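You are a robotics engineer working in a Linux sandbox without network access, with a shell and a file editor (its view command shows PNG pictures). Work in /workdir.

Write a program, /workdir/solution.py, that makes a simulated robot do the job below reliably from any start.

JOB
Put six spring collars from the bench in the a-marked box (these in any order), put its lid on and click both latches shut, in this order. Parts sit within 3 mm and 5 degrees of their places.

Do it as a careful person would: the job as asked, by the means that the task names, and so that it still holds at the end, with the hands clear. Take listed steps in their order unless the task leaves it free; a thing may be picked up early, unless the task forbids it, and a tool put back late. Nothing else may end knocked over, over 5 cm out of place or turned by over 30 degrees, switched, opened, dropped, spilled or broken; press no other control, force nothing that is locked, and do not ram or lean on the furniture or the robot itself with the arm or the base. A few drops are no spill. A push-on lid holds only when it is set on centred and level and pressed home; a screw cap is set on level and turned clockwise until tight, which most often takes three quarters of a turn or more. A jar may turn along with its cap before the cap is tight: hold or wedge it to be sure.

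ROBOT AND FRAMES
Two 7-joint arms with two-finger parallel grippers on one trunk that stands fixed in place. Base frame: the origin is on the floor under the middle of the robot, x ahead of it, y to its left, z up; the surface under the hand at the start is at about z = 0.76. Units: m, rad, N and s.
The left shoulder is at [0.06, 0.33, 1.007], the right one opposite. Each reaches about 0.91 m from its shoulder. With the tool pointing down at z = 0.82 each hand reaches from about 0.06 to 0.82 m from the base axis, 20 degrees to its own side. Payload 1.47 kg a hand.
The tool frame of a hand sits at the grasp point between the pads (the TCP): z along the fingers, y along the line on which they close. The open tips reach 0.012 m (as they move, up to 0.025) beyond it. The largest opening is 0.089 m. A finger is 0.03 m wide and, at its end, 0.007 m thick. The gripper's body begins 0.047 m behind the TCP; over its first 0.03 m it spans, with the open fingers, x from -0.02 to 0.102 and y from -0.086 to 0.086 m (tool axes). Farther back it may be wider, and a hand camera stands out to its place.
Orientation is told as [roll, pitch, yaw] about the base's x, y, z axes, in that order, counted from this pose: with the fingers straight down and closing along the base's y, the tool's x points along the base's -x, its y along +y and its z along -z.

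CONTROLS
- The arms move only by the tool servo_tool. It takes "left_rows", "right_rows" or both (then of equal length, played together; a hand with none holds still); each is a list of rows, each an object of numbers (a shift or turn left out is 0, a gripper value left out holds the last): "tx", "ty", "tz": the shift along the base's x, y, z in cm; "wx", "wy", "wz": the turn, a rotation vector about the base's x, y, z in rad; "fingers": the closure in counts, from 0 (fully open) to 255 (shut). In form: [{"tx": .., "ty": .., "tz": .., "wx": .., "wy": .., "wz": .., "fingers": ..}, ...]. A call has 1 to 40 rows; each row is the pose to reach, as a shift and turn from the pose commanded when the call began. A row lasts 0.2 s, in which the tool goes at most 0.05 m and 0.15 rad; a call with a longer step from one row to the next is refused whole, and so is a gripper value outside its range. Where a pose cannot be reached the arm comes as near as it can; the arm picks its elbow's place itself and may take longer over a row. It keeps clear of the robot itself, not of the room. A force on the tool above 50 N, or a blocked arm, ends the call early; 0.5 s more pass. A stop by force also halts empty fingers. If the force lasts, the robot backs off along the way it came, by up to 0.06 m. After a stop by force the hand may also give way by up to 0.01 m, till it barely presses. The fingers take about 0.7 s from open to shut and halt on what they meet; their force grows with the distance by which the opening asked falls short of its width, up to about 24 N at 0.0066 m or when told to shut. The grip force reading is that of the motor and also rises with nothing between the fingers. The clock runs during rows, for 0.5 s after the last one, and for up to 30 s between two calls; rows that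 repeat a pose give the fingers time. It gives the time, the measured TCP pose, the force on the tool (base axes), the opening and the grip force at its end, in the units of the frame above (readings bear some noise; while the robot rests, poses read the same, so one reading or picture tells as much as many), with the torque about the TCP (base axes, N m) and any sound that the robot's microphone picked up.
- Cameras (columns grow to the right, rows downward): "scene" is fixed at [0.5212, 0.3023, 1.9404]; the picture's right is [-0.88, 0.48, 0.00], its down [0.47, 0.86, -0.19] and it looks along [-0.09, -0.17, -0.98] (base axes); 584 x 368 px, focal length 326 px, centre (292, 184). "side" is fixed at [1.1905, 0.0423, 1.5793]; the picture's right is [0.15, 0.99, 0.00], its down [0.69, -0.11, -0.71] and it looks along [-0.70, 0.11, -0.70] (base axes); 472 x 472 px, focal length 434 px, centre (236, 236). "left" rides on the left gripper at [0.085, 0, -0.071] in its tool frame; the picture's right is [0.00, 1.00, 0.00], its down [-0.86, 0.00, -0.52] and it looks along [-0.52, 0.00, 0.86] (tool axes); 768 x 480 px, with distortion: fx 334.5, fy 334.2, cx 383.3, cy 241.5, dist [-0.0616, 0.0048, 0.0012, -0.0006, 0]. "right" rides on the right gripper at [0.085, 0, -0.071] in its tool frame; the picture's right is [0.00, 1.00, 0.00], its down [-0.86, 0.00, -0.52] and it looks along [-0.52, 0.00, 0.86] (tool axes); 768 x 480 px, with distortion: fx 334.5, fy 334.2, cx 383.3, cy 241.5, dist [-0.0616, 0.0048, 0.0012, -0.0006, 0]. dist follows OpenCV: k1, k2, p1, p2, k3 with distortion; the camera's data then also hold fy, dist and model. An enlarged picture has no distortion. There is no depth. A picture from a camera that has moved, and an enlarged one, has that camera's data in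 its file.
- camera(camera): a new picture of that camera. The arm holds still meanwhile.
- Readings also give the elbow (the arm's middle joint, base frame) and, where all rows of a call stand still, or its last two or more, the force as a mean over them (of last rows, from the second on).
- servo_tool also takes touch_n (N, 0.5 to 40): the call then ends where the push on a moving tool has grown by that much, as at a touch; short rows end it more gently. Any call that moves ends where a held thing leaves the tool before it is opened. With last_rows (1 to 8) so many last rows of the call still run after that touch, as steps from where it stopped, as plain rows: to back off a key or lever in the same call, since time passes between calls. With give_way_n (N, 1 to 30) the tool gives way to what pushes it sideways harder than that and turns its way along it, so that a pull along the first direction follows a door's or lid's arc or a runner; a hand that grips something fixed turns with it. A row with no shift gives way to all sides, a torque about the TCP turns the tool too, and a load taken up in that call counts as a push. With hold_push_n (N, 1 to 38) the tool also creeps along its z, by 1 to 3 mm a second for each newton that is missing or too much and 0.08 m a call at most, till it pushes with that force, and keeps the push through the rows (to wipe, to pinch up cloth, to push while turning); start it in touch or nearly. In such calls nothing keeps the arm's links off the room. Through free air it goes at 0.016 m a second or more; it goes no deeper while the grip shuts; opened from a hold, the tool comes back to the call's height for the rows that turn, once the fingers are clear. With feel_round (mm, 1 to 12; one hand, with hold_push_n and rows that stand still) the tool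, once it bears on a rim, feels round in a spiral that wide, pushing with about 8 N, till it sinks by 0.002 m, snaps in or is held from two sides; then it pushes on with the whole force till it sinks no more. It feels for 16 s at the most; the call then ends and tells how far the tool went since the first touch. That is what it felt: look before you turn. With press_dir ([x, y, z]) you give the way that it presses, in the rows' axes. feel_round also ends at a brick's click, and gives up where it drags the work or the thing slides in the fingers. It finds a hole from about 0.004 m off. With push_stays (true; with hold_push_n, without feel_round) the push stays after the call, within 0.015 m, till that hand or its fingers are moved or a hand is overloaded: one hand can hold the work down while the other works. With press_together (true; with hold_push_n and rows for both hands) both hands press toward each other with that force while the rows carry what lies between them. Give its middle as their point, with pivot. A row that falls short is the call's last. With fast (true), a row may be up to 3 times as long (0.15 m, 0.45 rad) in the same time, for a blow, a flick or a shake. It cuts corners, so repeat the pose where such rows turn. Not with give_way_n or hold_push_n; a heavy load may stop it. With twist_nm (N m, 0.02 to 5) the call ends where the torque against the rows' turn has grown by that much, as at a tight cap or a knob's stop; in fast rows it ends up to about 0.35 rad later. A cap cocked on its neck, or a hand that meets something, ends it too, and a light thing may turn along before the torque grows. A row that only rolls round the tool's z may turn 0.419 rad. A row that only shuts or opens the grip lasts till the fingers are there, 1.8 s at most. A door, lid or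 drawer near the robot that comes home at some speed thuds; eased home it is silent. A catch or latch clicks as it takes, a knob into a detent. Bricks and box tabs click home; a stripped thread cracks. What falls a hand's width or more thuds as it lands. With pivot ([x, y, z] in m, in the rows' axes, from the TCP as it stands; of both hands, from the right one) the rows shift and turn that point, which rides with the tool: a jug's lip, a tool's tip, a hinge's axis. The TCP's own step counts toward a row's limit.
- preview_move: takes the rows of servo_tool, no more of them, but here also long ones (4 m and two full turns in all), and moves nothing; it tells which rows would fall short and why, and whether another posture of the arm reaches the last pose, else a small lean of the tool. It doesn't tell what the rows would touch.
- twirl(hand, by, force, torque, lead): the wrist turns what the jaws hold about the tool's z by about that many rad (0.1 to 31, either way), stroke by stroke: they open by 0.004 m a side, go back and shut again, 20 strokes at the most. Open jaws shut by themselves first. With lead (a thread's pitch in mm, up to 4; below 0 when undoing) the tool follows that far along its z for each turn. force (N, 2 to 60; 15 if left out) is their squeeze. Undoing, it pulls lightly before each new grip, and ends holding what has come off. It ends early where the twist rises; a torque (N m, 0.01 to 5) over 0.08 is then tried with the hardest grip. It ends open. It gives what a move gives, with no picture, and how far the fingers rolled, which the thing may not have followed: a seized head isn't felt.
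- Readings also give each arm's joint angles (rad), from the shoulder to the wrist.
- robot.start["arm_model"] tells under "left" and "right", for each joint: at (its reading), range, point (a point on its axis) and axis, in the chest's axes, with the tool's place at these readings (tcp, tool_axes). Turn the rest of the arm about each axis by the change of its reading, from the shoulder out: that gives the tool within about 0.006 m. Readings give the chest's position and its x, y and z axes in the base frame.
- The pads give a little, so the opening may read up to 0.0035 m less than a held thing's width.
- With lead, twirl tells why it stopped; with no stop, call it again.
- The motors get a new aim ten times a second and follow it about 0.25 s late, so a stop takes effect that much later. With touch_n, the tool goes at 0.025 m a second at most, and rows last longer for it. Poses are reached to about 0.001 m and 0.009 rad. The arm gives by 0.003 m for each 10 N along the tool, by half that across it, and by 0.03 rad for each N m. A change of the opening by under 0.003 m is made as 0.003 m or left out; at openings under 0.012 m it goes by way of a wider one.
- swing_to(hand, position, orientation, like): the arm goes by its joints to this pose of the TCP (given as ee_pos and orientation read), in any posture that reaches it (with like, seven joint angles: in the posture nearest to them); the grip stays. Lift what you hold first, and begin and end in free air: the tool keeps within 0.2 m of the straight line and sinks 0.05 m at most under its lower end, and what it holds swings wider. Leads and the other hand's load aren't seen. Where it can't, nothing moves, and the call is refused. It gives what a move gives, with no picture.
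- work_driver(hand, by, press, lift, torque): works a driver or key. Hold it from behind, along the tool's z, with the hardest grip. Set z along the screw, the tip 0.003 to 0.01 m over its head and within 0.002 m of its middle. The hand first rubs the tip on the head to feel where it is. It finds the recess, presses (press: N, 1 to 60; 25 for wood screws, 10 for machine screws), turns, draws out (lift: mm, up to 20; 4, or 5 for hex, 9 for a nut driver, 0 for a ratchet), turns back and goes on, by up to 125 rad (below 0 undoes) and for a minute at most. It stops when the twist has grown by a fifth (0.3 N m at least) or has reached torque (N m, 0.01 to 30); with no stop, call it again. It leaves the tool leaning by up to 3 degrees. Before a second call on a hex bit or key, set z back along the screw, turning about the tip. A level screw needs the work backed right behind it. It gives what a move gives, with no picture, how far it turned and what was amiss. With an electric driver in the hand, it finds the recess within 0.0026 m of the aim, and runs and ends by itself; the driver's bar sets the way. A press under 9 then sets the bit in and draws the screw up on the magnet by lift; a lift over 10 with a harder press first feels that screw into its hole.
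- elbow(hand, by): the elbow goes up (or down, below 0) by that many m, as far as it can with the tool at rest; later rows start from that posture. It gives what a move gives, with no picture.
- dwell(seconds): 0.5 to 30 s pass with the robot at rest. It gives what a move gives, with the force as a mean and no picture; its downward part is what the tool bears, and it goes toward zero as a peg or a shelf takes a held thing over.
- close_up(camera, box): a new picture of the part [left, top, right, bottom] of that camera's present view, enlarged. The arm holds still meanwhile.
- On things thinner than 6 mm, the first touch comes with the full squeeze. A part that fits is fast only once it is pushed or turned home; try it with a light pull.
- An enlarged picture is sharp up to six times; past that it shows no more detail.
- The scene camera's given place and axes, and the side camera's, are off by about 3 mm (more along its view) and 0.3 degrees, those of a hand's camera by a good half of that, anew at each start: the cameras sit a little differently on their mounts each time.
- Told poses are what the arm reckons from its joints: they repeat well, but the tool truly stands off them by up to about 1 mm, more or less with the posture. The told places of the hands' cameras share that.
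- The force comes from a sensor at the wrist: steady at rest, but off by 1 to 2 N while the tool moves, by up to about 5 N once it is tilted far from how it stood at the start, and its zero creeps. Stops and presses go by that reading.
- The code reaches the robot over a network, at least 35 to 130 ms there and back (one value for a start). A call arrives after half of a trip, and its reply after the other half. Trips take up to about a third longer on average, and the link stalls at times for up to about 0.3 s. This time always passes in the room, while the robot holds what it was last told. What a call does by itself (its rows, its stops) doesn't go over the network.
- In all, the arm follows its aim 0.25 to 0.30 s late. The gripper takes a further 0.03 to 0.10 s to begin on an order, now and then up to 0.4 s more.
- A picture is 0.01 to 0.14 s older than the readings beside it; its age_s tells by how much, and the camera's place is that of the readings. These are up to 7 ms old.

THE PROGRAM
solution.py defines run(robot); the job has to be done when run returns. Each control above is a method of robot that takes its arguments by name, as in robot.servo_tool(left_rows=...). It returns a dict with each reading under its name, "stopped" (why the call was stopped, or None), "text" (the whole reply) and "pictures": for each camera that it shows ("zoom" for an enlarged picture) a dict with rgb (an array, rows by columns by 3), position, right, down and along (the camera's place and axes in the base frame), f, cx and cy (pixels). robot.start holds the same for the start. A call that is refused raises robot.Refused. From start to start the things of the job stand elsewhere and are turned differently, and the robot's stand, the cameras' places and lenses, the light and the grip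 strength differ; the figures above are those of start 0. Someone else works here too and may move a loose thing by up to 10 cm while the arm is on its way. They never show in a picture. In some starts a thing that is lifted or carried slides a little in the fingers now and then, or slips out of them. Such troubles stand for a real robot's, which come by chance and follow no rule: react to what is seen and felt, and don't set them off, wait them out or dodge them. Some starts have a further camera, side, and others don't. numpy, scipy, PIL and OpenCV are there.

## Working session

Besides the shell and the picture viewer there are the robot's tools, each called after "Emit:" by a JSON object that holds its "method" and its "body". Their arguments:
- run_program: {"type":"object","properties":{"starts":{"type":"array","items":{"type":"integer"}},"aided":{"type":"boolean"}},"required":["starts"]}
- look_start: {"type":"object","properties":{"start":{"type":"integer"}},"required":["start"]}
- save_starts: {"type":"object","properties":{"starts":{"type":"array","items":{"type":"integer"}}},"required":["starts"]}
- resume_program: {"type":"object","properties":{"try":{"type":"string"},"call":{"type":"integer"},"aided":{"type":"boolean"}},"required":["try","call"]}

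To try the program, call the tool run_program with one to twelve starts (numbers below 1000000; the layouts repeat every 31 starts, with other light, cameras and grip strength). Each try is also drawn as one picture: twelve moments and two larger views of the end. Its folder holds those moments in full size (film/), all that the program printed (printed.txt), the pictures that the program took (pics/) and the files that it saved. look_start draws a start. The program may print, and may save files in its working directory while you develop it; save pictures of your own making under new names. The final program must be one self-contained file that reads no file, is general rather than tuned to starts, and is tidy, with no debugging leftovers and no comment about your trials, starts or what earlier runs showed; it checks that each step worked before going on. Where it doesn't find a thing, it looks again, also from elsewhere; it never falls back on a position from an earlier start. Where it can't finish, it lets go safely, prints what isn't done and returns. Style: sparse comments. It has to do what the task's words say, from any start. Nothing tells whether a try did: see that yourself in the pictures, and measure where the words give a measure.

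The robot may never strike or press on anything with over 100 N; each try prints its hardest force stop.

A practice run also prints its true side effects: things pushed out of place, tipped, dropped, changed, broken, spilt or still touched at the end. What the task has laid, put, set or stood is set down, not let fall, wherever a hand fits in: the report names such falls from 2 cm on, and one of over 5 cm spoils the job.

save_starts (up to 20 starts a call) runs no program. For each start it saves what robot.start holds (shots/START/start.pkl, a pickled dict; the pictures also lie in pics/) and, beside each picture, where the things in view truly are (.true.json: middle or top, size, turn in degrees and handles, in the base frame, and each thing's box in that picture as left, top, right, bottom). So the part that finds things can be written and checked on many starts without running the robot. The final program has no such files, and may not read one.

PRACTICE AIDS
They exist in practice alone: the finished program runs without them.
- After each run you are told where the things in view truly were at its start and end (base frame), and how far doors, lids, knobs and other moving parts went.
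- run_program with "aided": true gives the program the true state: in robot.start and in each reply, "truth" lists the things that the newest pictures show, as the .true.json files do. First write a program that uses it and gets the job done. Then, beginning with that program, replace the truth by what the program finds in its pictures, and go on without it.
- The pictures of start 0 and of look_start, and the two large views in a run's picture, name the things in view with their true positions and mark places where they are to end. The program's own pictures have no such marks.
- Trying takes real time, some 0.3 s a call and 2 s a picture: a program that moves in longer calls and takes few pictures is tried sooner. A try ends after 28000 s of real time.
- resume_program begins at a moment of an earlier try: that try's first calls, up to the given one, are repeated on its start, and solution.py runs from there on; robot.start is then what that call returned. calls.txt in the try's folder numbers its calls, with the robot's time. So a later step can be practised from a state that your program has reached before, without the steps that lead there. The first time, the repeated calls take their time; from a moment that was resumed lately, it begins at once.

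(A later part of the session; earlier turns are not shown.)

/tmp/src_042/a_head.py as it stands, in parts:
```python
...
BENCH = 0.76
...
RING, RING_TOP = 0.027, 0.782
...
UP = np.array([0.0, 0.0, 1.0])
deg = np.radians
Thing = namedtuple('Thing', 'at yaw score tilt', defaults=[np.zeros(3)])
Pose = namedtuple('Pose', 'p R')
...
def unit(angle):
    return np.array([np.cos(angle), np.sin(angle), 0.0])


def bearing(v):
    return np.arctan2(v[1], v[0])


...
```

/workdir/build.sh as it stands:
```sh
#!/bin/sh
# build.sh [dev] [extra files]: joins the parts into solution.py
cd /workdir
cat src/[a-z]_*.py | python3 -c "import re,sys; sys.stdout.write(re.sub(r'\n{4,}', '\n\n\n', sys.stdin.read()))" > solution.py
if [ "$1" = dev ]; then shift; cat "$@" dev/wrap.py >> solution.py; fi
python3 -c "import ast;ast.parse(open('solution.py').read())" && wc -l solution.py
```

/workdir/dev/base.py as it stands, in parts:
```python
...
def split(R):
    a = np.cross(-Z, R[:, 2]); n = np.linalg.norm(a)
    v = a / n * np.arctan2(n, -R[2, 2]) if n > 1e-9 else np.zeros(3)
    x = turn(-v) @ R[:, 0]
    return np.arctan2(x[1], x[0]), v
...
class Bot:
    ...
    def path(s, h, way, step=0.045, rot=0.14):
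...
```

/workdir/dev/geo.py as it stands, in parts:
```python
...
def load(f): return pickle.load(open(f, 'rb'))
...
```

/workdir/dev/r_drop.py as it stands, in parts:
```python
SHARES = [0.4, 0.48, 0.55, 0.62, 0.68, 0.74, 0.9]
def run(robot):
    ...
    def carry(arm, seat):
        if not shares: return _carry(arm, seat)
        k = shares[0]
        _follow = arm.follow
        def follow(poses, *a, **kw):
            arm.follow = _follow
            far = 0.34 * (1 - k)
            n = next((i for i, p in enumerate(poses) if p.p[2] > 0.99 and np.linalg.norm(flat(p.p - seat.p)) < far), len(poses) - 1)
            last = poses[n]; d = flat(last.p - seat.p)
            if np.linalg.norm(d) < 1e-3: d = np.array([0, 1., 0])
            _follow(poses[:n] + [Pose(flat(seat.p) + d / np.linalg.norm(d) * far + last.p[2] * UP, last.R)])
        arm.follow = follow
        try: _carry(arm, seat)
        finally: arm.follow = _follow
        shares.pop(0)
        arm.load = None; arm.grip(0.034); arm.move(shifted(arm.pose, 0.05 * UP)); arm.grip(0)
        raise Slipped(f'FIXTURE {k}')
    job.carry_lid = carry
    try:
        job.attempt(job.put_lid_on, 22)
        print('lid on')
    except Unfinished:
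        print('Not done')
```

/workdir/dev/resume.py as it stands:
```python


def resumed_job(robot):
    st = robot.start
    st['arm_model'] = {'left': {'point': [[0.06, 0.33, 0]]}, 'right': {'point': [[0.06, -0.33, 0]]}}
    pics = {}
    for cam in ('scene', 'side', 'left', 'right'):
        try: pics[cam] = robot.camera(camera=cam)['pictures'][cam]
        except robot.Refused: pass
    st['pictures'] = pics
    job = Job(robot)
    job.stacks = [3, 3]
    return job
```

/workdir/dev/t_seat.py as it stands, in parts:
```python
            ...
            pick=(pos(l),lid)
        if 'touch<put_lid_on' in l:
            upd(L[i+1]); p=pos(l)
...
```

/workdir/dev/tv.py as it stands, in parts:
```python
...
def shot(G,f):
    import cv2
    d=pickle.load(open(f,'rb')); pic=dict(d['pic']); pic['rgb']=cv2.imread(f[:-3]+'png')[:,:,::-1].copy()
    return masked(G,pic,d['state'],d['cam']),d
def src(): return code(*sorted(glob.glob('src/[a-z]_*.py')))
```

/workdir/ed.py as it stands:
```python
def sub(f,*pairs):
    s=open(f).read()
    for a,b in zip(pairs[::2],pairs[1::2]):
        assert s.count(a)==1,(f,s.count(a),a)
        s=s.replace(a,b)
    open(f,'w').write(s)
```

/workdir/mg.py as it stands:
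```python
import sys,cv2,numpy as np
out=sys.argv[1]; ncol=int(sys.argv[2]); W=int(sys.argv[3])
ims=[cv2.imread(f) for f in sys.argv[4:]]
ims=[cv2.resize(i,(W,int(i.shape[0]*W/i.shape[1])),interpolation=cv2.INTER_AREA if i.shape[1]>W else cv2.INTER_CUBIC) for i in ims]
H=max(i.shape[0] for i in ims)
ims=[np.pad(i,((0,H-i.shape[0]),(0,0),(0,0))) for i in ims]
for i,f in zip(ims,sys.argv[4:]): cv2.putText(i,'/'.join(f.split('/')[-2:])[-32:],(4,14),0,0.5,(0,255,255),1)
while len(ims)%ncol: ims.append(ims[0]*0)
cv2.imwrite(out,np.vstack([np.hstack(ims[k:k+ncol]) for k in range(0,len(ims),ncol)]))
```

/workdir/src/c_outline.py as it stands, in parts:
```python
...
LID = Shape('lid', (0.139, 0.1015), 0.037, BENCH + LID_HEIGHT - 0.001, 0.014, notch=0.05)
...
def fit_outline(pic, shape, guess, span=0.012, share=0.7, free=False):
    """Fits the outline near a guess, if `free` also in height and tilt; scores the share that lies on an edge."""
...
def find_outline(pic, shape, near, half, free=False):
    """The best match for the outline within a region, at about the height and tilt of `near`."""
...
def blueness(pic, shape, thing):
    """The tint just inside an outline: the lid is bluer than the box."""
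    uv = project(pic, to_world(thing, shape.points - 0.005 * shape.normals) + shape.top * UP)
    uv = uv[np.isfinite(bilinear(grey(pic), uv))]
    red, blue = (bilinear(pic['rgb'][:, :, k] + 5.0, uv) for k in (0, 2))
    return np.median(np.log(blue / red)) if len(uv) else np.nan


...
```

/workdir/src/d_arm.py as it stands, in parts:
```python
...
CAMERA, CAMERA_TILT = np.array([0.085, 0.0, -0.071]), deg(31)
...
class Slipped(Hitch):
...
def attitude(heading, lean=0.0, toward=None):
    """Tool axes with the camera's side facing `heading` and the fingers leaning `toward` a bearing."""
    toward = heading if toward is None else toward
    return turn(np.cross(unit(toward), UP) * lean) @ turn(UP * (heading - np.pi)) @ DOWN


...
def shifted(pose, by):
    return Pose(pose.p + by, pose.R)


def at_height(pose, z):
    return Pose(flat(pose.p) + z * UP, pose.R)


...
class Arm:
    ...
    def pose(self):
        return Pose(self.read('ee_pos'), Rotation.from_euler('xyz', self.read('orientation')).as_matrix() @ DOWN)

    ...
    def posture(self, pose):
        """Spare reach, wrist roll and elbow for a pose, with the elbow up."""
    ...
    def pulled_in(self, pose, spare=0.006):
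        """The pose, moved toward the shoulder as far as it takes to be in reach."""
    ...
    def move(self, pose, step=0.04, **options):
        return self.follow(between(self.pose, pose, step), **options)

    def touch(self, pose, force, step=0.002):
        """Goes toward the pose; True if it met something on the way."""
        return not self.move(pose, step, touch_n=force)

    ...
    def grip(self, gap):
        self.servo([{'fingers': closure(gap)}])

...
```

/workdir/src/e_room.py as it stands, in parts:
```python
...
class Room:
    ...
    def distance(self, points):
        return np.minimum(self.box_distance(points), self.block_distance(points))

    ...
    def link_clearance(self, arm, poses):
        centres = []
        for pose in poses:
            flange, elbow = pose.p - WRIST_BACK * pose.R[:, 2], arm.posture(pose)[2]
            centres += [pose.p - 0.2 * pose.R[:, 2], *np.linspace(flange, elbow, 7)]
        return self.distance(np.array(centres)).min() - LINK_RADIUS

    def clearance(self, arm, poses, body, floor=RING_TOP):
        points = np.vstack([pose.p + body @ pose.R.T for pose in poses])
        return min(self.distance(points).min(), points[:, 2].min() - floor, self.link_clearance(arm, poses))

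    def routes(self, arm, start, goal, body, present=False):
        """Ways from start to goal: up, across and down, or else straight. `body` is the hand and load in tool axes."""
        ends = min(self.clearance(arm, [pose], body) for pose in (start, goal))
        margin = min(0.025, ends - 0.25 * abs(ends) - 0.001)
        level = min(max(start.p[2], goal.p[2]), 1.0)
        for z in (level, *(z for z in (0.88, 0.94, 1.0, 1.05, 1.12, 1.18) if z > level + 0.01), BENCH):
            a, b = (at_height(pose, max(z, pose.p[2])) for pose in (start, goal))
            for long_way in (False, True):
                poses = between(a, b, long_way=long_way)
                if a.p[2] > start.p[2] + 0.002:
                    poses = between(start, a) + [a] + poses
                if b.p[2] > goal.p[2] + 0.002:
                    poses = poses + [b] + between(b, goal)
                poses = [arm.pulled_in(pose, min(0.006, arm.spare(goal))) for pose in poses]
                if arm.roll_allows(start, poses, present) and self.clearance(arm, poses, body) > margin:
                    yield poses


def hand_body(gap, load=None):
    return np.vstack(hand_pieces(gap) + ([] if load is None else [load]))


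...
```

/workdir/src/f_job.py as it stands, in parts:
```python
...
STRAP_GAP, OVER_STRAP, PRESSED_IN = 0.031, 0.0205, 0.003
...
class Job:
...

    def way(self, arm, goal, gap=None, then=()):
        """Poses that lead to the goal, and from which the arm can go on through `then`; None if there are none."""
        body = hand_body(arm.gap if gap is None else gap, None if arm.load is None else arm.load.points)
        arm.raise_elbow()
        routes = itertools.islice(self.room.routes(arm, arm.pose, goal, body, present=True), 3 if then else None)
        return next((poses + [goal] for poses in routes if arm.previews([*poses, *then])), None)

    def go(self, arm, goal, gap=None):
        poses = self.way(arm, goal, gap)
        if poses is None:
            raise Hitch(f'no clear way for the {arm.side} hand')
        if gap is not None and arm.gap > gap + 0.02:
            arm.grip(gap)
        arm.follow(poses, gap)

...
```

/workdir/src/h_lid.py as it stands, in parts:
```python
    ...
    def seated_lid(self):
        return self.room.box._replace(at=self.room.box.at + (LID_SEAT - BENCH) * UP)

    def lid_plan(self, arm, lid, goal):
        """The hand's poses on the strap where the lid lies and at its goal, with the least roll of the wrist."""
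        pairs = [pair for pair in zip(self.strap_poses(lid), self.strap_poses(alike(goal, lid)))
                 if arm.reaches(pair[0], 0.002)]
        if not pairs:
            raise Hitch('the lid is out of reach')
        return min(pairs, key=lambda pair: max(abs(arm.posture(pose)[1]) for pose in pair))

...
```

```bash
cd /workdir && cat > dev/t_near.py <<'EOF'
from tv import *
G=src(); globals().update(G)
np.set_printoptions(precision=3, suppress=True)
class Fake: pass
r=Fake(); r.start=pickle.load(open('shots/1/start.pkl','rb')); j=Job(r); arm=j.left
j.room.box=Thing(np.array([0.592,0.084,0]),deg(-29),1)
lid=Thing(np.array([0.635,0.273,0]),deg(153),1)
strap,seat=j.lid_plan(arm,lid,j.seated_lid())
goal=arm.pulled_in(shifted(strap,0.04*UP),0.002); body=hand_body(STRAP_GAP)
for z in (0.7955,0.8355,0.88,0.92,0.96,1.0):
    p=at_height(goal,z); pts=p.p+body@p.R.T
    print(z,'hand',j.room.distance(pts).min().round(3),'floor',(pts[:,2].min()-RING_TOP).round(3),'link',j.room.link_clearance(arm,[p]).round(3),arm.posture(p)[1].round(2))
start=Pose(np.array([0.6081,0.1186,1.0424]),attitude(bearing(j.room.box.at-arm.shoulder)-np.pi/2,CAMERA_TILT))
print(len(list(j.room.routes(arm,start,goal,body))))
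EOF
PYTHONPATH=dev python dev/t_near.py
```

```text
Traceback (most recent call last):
  File "/workdir/dev/t_near.py", line 2, in <module>
    G=src(); globals().update(G)
  File "/workdir/dev/tv.py", line 32, in src
    def src(): return code(*sorted(glob.glob('src/[a-z]_*.py')))
                      ~~~~^^^^^^^^^^^^^^^^^^^^^^^^^^^^^^^^^^^^^^
  File "/workdir/dev/tv.py", line 5, in code
    exec(compile(''.join(open(f).read() for f in parts),'src','exec'),g); return g
    ~~~~^^^^^^^^^^^^^^^^^^^^^^^^^^^^^^^^^^^^^^^^^^^^^^^^^^^^^^^^^^^^^^^^
  File "src", line 6, in <module>
ModuleNotFoundError: No module named 'cv2'
```

```bash
cd /workdir && python dev/t_near.py
```

```text
0.7955 hand 0.031 floor -0.011 link 0.033 -0.37
0.8355 hand 0.034 floor 0.029 link 0.047 -0.37
0.88 hand 0.021 floor 0.073 link 0.091 -0.37
0.92 hand 0.028 floor 0.113 link 0.131 -0.37
0.96 hand 0.054 floor 0.153 link 0.171 -0.37
1.0 hand 0.056 floor 0.193 link 0.211 -0.37
4
```

```bash
cd /workdir && python - <<'EOF'
from ed import sub
sub('src/e_room.py', 'def routes(self, arm, start, goal, body, present=False):', 'def routes(self, arm, start, goal, body, present=False, margin=0.025):',
    'margin = min(0.025, ends - 0.25 * abs(ends) - 0.001)', 'margin = min(margin, ends - 0.25 * abs(ends) - 0.001)')
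sub('src/f_job.py', 'def way(self, arm, goal, gap=None, then=()):', 'def way(self, arm, goal, gap=None, then=(), margin=0.025):',
    'self.room.routes(arm, arm.pose, goal, body, present=True), 3', 'self.room.routes(arm, arm.pose, goal, body, True, margin), 3',
    '''        poses = self.way(arm, goal, gap)
        if poses is None:''', '''        poses = self.way(arm, goal, gap) or self.way(arm, goal, gap, margin=0.008)
        if poses is None:''')
sub('src/h_lid.py', '''        """The hand's poses on the strap where the lid lies and at its goal, with the least roll of the wrist."""
''', '''        """The hand's poses on the strap where the lid lies and at its goal: clear of the box, with least roll."""
        def cost(pair):
            way_in = [shifted(pair[0], rise * UP) for rise in np.arange(0.02, 0.17, 0.02)]
            tight = self.room.clearance(arm, way_in, hand_body(STRAP_GAP), BENCH) < 0.01
            return tight, max(abs(arm.posture(pose)[1]) for pose in pair)
''', 'return min(pairs, key=lambda pair: max(abs(arm.posture(pose)[1]) for pose in pair))', 'return min(pairs, key=cost)')
sub('dev/r_drop.py', 'SHARES = [0.4, 0.48, 0.55, 0.62, 0.68, 0.74, 0.9]', 'SHARES = [0.62, 0.68, 0.74, 0.9]', 'job.put_lid_on, 22', 'job.put_lid_on, 13')
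EOF
grep -n "routes(" src/*; ./build.sh dev dev/resume.py dev/r_drop.py; grep -n "^2[0-3][0-9] " runs/048_start1/calls.txt | head -3; wc -l runs/048_start1/calls.txt
```

```text
src/e_room.py:59:    def routes(self, arm, start, goal, body, present=False, margin=0.025):
src/f_job.py:63:        routes = itertools.islice(self.room.routes(arm, arm.pose, goal, body, True, margin), 3 if then else None)
src/g_collars.py:31:        return next(self.room.routes(arm, shifted(pose, HOVER * UP), goal, body), None) is not None
1594 solution.py
200:200 345.2 s elbow
201:201 345.3 s preview_move
202:202 348.2 s servo_tool
832 runs/048_start1/calls.txt
```

Emit:
{"method": "resume_program", "body": {"try": "048_start1", "call": 341, "aided": true}}

```text
start 1: the program ran to its end; ended at 627 s after 97 calls; force stops 0; side effects: none; picture: runs/049_start1/film.png
truly, at the start (base frame, m): spring collar middle [0.671, -0.371, 0.771], turned -9.0 degrees; A-marked box top [0.594, 0.086, 0.763], turned -30.0 degrees; spring collar middle [0.469, -0.267, 0.771], turned -8.0 degrees; spring collar middle [0.618, -0.26, 0.771], turned -1.0 degrees; spring collar middle [0.753, -0.169, 0.771], turned -87.0 degrees; spring collar middle [0.451, -0.158, 0.771], turned 6.0 degrees; spring collar middle [0.489, -0.397, 0.771], turned -24.0 degrees; A-marked box middle [0.594, 0.086, 0.848], turned -30.0 degrees; A-marked box lid middle [0.573, 0.411, 0.768], turned 4.0 degrees; A-marked box front latch middle [0.473, 0.156, 0.911], turned to 165.0 degrees (shut 0.0, open 165.0); grey latch tongue middle [0.464, 0.161, 0.904], turned to 0.0 degrees (shut 0.0, open 20.0); collar grip middle [0.433, -0.173, 0.775], turned to -0.0 degrees (shut 0.0, open 40.0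); collar grip middle [0.448, -0.278, 0.775], turned to -0.0 degrees (shut 0.0, open 40.0); collar grip middle [0.466, -0.402, 0.775], turned to -0.0 degrees (shut 0.0, open 40.0); collar grip middle [0.598, -0.273, 0.775], turned to -0.0 degrees (shut 0.0, open 40.0); collar grip middle [0.65, -0.382, 0.775], turned to -0.0 degrees (shut 0.0, open 40.0)
truly, at the end (base frame, m): spring collar middle [0.559, 0.095, 0.774], turned -30.0 degrees; A-marked box top [0.593, 0.084, 0.763], turned -29.0 degrees; spring collar middle [0.637, 0.074, 0.774], turned 151.0 degrees; spring collar middle [0.551, 0.097, 0.795], turned -28.0 degrees; spring collar middle [0.554, 0.098, 0.815], turned -28.0 degrees; spring collar middle [0.635, 0.073, 0.795], turned 152.0 degrees; spring collar middle [0.634, 0.075, 0.816], turned 150.0 degrees; A-marked box middle [0.593, 0.084, 0.848], turned -29.0 degrees; A-marked box lid middle [0.674, 0.239, 0.87], turned -138.0 degrees; A-marked box front latch middle [0.47, 0.153, 0.911], turned to 165.0 degrees (shut 0.0, open 165.0); A-marked box rear latch middle [0.715, 0.015, 0.911], turned to 165.0 degrees (shut 0.0, open 165.0); grey latch tongue middle [0.461, 0.157, 0.904], turned to 0.0 degrees (shut 0.0, open 20.0); grey latch tongue middle [0.724, 0.011, 0.904], turned to 0.0 degrees (shut 0.0, open 20.0); collar grip middle [0.53, 0.094, 0.819], turned to -0.0 degrees (shut 0.0, open 40.0); collar grip middle [0.528, 0.093, 0.798], turned to -0.0 degrees (shut 0.0, open 40.0); collar grip middle [0.658, 0.078, 0.82], turned to -0.0 degrees (shut 0.0, open 40.0)
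truly, parts that move: A-marked box front latch turns from 0 (shut) to 165 (open) degrees: 165 at the start, 165 to 165 on the way, 165 at the end; grey latch tongue turns from 0 (shut) to 20 (open) degrees: 0 at the start, 0 to 0 on the way, 0 at the end; collar grip turns from 0 (shut) to 40 (open) degrees: -0 at the start, -0 to -0 on the way, -0 at the end; collar grip turns from 0 (shut) to 40 (open) degrees: -0 at the start, -0 to -0 on the way, -0 at the end; collar grip turns from 0 (shut) to 40 (open) degrees: -0 at the start, -0 to -0 on the way, -0 at the end; collar grip turns from 0 (shut) to 40 (open) degrees: -0 at the start, -0 to -0 on the way, -0 at the end; collar grip turns from 0 (shut) to 40 (open) degrees: -0 at the start, -0 to -0 on the way, -0 at the end; A-marked box rear latch turns from 0 (shut) to 165 (open) degrees: 165 at the start, 165 to 165 on the way, 165 at the end
the lid was not found; trying again
Not done
```

```bash
cd /workdir && head -8 runs/049_start1/log.txt | cut -c1-420; grep "'LID'" runs/049_start1/log.txt | grep -o "('LID'[^)]*)"; cd runs/049_start1; ls v*.png | head -12 | tr '\n' ' '; python ../../mg.py /tmp/m.png 2 560 v001.png v003.png
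```

```text
start [('C', 0.559, 0.095, 0.774, -30.0, 0), ('C', 0.637, 0.074, 0.774, 151.0, 0), ('C', 0.551, 0.097, 0.795, -28.0, 0), ('C', 0.554, 0.098, 0.815, -28.0, 1), ('C', 0.635, 0.073, 0.795, 152.0, 1), ('C', 0.634, 0.075, 0.816, 150.0, 1), ('BOX', 0.593, 0.084, 0.848, -29.0, 0), ('LID', 0.674, 0.239, 0.87, -138.0, 44), ('front', 165.0)]
1 549.6 resumed_job scene
2 549.6 resumed_job side
3 549.6 resumed_job left
4 549.6 resumed_job right
5 553.7 raise_elbow<way<look_down<look_at<close_fit<confirm<measure<measure_box l 0 [0.6699, 0.3458, 0.9946] F [1.2, 0.2, 0.1] gap 0.0 q 2.0 -1.1 -1.8 1.5 -0.0 1.2 -3.1 ez 1.12  ['left hand out of reach, approached as far as the arm can: row 1'] cpu 1.9
6 previews<<genexpr><way<look_down<look_at<close_fit<confirm<measure<measure_box PREVIEW left hand would fall short: row 28, 29, 30 (row 28: joint 1 at its end (1 is at the shoulder); short by 0.011 m and 0.192 rad; another posture of the arm reaches the last pose)
7 previews<<genexpr><way<look_down<look_at<close_fit<confirm<measure<measure_box PREVIEW left hand would fall short: row 26, 27, 28, 29, 30 (row 26: joint 1 at its end (1 is at the shoulder); short by 0.005 m and 0.052 rad; another posture of the arm reaches the last pose)
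('LID', 0.674, 0.239, 0.87, -138.0, 44)
v001.png v002.png v003.png v004.png v021.png v022.png v023.png v031.png v035.png v039.png v043.png v046.png 
```

View /tmp/m.png

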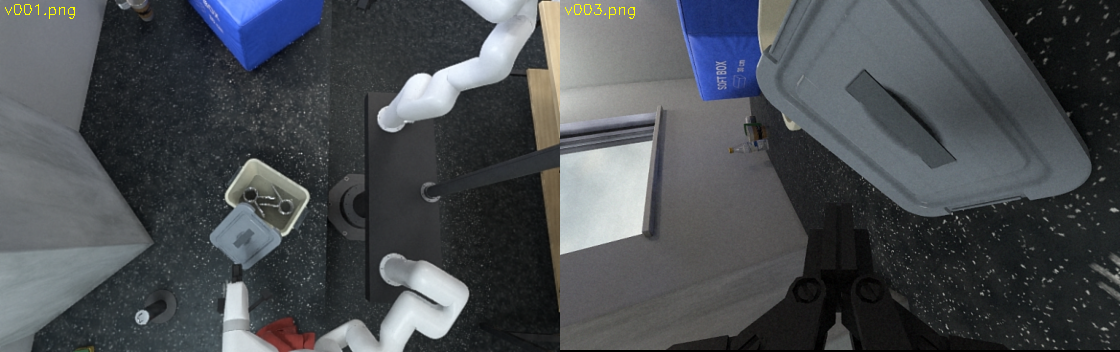

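```bash
cd /workdir && python - <<'EOF'
from ed import sub
sub('dev/r_drop.py', 'SHARES = [0.62, 0.68, 0.74, 0.9]', "SHARES = ['long', 'short', 0.62, 0.68, 0.74, 0.9]", 'job.put_lid_on, 13', 'job.put_lid_on, 16',
'''        _follow = arm.follow
''', '''        if isinstance(k, str):
            box = job.room.box
            out = max((unit(box.yaw + a) for a in (deg([90, -90]) if k == 'long' else deg([0, 180]))), key=lambda v: v[1])
            far = 0.186 if k == 'long' else 0.262
            z = arm.pose.p[2] + 0.012
            arm.move(at_height(arm.pose, z))
            arm.move(Pose(box.at + (far + 0.1) * out + z * UP, arm.pose.R)); arm.move(Pose(arm.pose.p, seat.R))
            arm.touch(Pose(box.at + (far + (k == 'short') * 0.0) * out + z * UP, seat.R), 4, 0.004)
            arm.touch(shifted(arm.pose, -0.014 * UP), 2.5)
            shares.pop(0); arm.load = None; arm.grip(0.034); arm.move(shifted(arm.pose, 0.012 * UP)); arm.move(shifted(arm.pose, 0.03 * UP + 0.03 * out)); arm.move(shifted(arm.pose, 0.1 * UP)); arm.grip(0)
            raise Slipped(f'FIXTURE {k}')
        _follow = arm.follow
''')
EOF
./build.sh dev dev/resume.py dev/r_drop.py
```

```text
1605 solution.py
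```

Emit:
{"method": "resume_program", "body": {"try": "012_start1", "call": 109, "aided": true}}

```text
start 1: the program ran to its end; ended at 653 s after 302 calls; force stops 0; side effects: none; picture: runs/050_start1/film.png
truly, at the start (base frame, m): spring collar middle [0.671, -0.371, 0.771], turned -9.0 degrees; A-marked box top [0.594, 0.086, 0.763], turned -30.0 degrees; spring collar middle [0.469, -0.267, 0.771], turned -8.0 degrees; spring collar middle [0.618, -0.26, 0.771], turned -1.0 degrees; spring collar middle [0.753, -0.169, 0.771], turned -87.0 degrees; spring collar middle [0.451, -0.158, 0.771], turned 6.0 degrees; spring collar middle [0.489, -0.397, 0.771], turned -24.0 degrees; A-marked box middle [0.594, 0.086, 0.848], turned -30.0 degrees; A-marked box lid middle [0.573, 0.411, 0.768], turned 4.0 degrees; A-marked box front latch middle [0.473, 0.156, 0.911], turned to 165.0 degrees (shut 0.0, open 165.0); grey latch tongue middle [0.464, 0.161, 0.904], turned to 0.0 degrees (shut 0.0, open 20.0); collar grip middle [0.433, -0.173, 0.775], turned to -0.0 degrees (shut 0.0, open 40.0); collar grip middle [0.448, -0.278, 0.775], turned to -0.0 degrees (shut 0.0, open 40.0); collar grip middle [0.466, -0.402, 0.775], turned to -0.0 degrees (shut 0.0, open 40.0); collar grip middle [0.598, -0.273, 0.775], turned to -0.0 degrees (shut 0.0, open 40.0); collar grip middle [0.65, -0.382, 0.775], turned to -0.0 degrees (shut 0.0, open 40.0)
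truly, at the end (base frame, m): spring collar middle [0.507, 0.025, 0.774], turned -14.0 degrees; spring collar middle [0.587, 0.025, 0.795], turned 169.0 degrees; spring collar middle [0.585, 0.027, 0.816], turned 166.0 degrees; A-marked box middle [0.542, 0.023, 0.848], turned -13.0 degrees; A-marked box lid middle [0.521, 0.051, 0.944], turned -13.0 degrees; grey strap end middle [0.561, 0.042, 0.949], turned to 0.0 degrees (shut 0.0, open 33.0); A-marked box lid handle middle [0.521, 0.051, 0.947], slid to -0.0 (shut 0.0, open 0.022); grey strap end middle [0.482, 0.06, 0.946], turned to 0.0 degrees (shut 0.0, open 33.0); A-marked box rear latch middle [0.679, -0.008, 0.911], turned to 165.0 degrees (shut 0.0, open 165.0); grey latch tongue middle [0.688, -0.01, 0.904], turned to 0.0 degrees (shut 0.0, open 20.0); collar grip middle [0.607, 0.036, 0.82], turned to -0.0 degrees (shut 0.0, open 40.0); collar grip middle [0.608, 0.035, 0.799], turned to -0.0 degrees (shut 0.0, open 40.0)
truly, parts that move: A-marked box front latch turns from 0 (shut) to 165 (open) degrees: 165 at the start, 165 to 165 on the way, 165 at the end; grey latch tongue turns from 0 (shut) to 20 (open) degrees: 0 at the start, 0 to 0 on the way, 0 at the end; collar grip turns from 0 (shut) to 40 (open) degrees: -0 at the start, -0 to -0 on the way, -0 at the end; collar grip turns from 0 (shut) to 40 (open) degrees: -0 at the start, -0 to -0 on the way, -0 at the end; collar grip turns from 0 (shut) to 40 (open) degrees: -0 at the start, -0 to -0 on the way, -0 at the end; collar grip turns from 0 (shut) to 40 (open) degrees: -0 at the start, -0 to -0 on the way, -0 at the end; collar grip turns from 0 (shut) to 40 (open) degrees: -0 at the start, -0 to -0 on the way, -0 at the end; A-marked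 box rear latch turns from 0 (shut) to 165 (open) degrees: 165 at the start, 165 to 165 on the way, 165 at the end
lid [0.573 0.411 0.775] 4.0 tilt 0.0 1.0
FIXTURE long; trying again
lid [0.684 0.249 0.775] 150.0 tilt 0.0 0.99
FIXTURE short; trying again
lid [0.349 0.23  0.775] 150.0 tilt 0.0 1.0
FIXTURE 0.62; trying again
lid [0.452 0.119 0.951] 167.0 tilt 1.0 0.86
FIXTURE 0.68; trying again
lid [0.468 0.104 0.949] 167.0 tilt 2.0 0.86
FIXTURE 0.74; trying again
lid [0.483 0.095 0.947] 170.0 tilt 3.0 0.89
FIXTURE 0.9; trying again
the lid was not found; trying again
Not done
```

```bash
cd /workdir && sed 's/<measure<measure//; s/<put_lid_on//' runs/050_start1/log.txt > /tmp/l.txt; grep -B1 "('BOX'" /tmp/l.txt | sed "s/('C'[^)]*)//g" | cut -c1-130 | head -20; grep -A60 "FIXTURE 0.9" /tmp/l.txt | cut -c1-150 | grep "left$\|scene$\|side$\|##" | head -12
```

```text
start [, , , , , , ('BOX', 0.594, 0.086, 0.848, -30.0, 0), ('LID', 0.573, 0.411, 0.768, 4.0, 0), ('rear', 165.0), ('front', 165.0)
--
79 334.8 carry l 11 [0.2805, 0.268, 0.8045] F [-0.2, 0.2, -1.8] gap 0.0266 q 0.6 -0.6 -0.4 3.1 -0.4 0.7 0.0 ez 1.28   
      truth       ('BOX', 0.54, 0.024, 0.848, -13.0, 0) ('LID', 0.278, 0.269, 0.772, -30.0, 0)
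--
81 340.7 touch<carry l 25 [0.3514, 0.2275, 0.8047] F [0.0, 0.2, -1.6] gap 0.0266 q 0.8 -0.2 -0.5 2.8 -0.2 0.6 -0.1 ez 1.30 TOUCH  
      truth   ('BOX', 0.542, 0.023, 0.848, -13.0, 0) ('LID', 0.349, 0.228, 0.772, -30.0, 0)
 ## FIXTURE 0.9; trying again
222 542.1 picture<look_down<fallen_lid_guesses<guesses left
225 547.9 picture<look_down<look_at<close_fit<confirm left
229 554.7 picture<look_down<look_at<close_fit<confirm left
232 557.8 picture<look_down<look_at<fallen_lid_guesses<guesses left
236 565.0 picture<look_down<look_at<fallen_lid_guesses<guesses left
240 574.2 picture<look_down<look_at<fallen_lid_guesses<guesses left
244 582.2 picture<look_down<look_at<close_fit<confirm left
245 582.2 fixed_pictures<guesses scene
246 582.2 fixed_pictures<guesses side
249 586.4 picture<look_down<guesses left
252 589.6 picture<look_down<guesses left
```

```bash
cd /workdir/runs/050_start1; python ../../mg.py /tmp/m.png 2 560 v222.png v225.png v229.png v244.png; cd /workdir; cat > dev/t_on.py <<'EOF'
import sys; sys.path.insert(0,'dev')
from tv import *
G=src(); globals().update(G)
np.set_printoptions(precision=3, suppress=True)
d=sys.argv[1]; x,y,z,yaw=map(float,sys.argv[2].split(','))
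g=Thing(np.array([x,y,z+0.008-LID.top]),deg(yaw),1)
for n in sys.argv[3:]:
    pic=shot(G,f'{d}/v{n}.pkl')[0]
    for f in fit_outline(pic,LID,g,free=True), find_outline(pic,LID,g._replace(at=g.at+[0.02,-0.02,-0.01]),(0.12,0.12),True):
        print(n,f.at+LID.top*UP,np.degrees(f.yaw).round(),np.degrees(f.tilt).round(),round(f.score,2),round(blueness(pic,LID,f),2))
EOF
python dev/t_on.py runs/050_start1 0.521,0.051,0.944,-13 222 225 229 244; grep "^22[148] \|^243 " /tmp/l.txt | cut -c1-130
```

```text
222 [0.519 0.053 0.963] -13.0 [-7.  2.  0.] 0.85 -0.0
222 [0.52  0.053 0.96 ] 167.0 [-7.  2.  0.] 0.86 0.07
225 [0.516 0.056 0.96 ] -14.0 [-12.  -1.   0.] 0.88 0.08
225 [0.519 0.053 0.958] 166.0 [-9. -1.  0.] 0.87 0.08
229 [0.529 0.045 0.959] -13.0 [-2.  1.  0.] 0.76 -0.09
229 [0.529 0.045 0.959] 167.0 [-2.  1.  0.] 0.76 -0.09
244 [0.531 0.042 0.958] -13.0 [-2.  1.  0.] 0.7 -0.09
244 [0.531 0.042 0.957] 167.0 [-1.  1.  0.] 0.71 -0.09
221 542.1 look_down<fallen_lid_guesses<guesses l 6 [0.4382, 0.1062, 1.1654] F [1.1, 0.2, -0.4] gap 0.0 q -1.6 0.7 2.5 2.1 -0.8 1.2
224 547.9 look_down<look_at<close_fit<confirm l 12 [0.5009, 0.0218, 1.0788] F [0.6, 0.5, -0.4] gap 0.0 q -1.7 -0.4 2.4 1.4 -0.3 1.
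228 554.7 look_down<look_at<close_fit<confirm l 6 [0.5384, 0.0836, 1.0788] F [0.4, 0.4, -0.2] gap 0.0 q -2.5 -0.3 2.6 1.4 0.7 1.7 
243 582.2 look_down<look_at<close_fit<confirm l 13 [0.5602, 0.0547, 1.0455] F [0.7, 0.2, -0.5] gap 0.0 q 0.3 0.4 -0.1 1.3 0.5 1.6 
```

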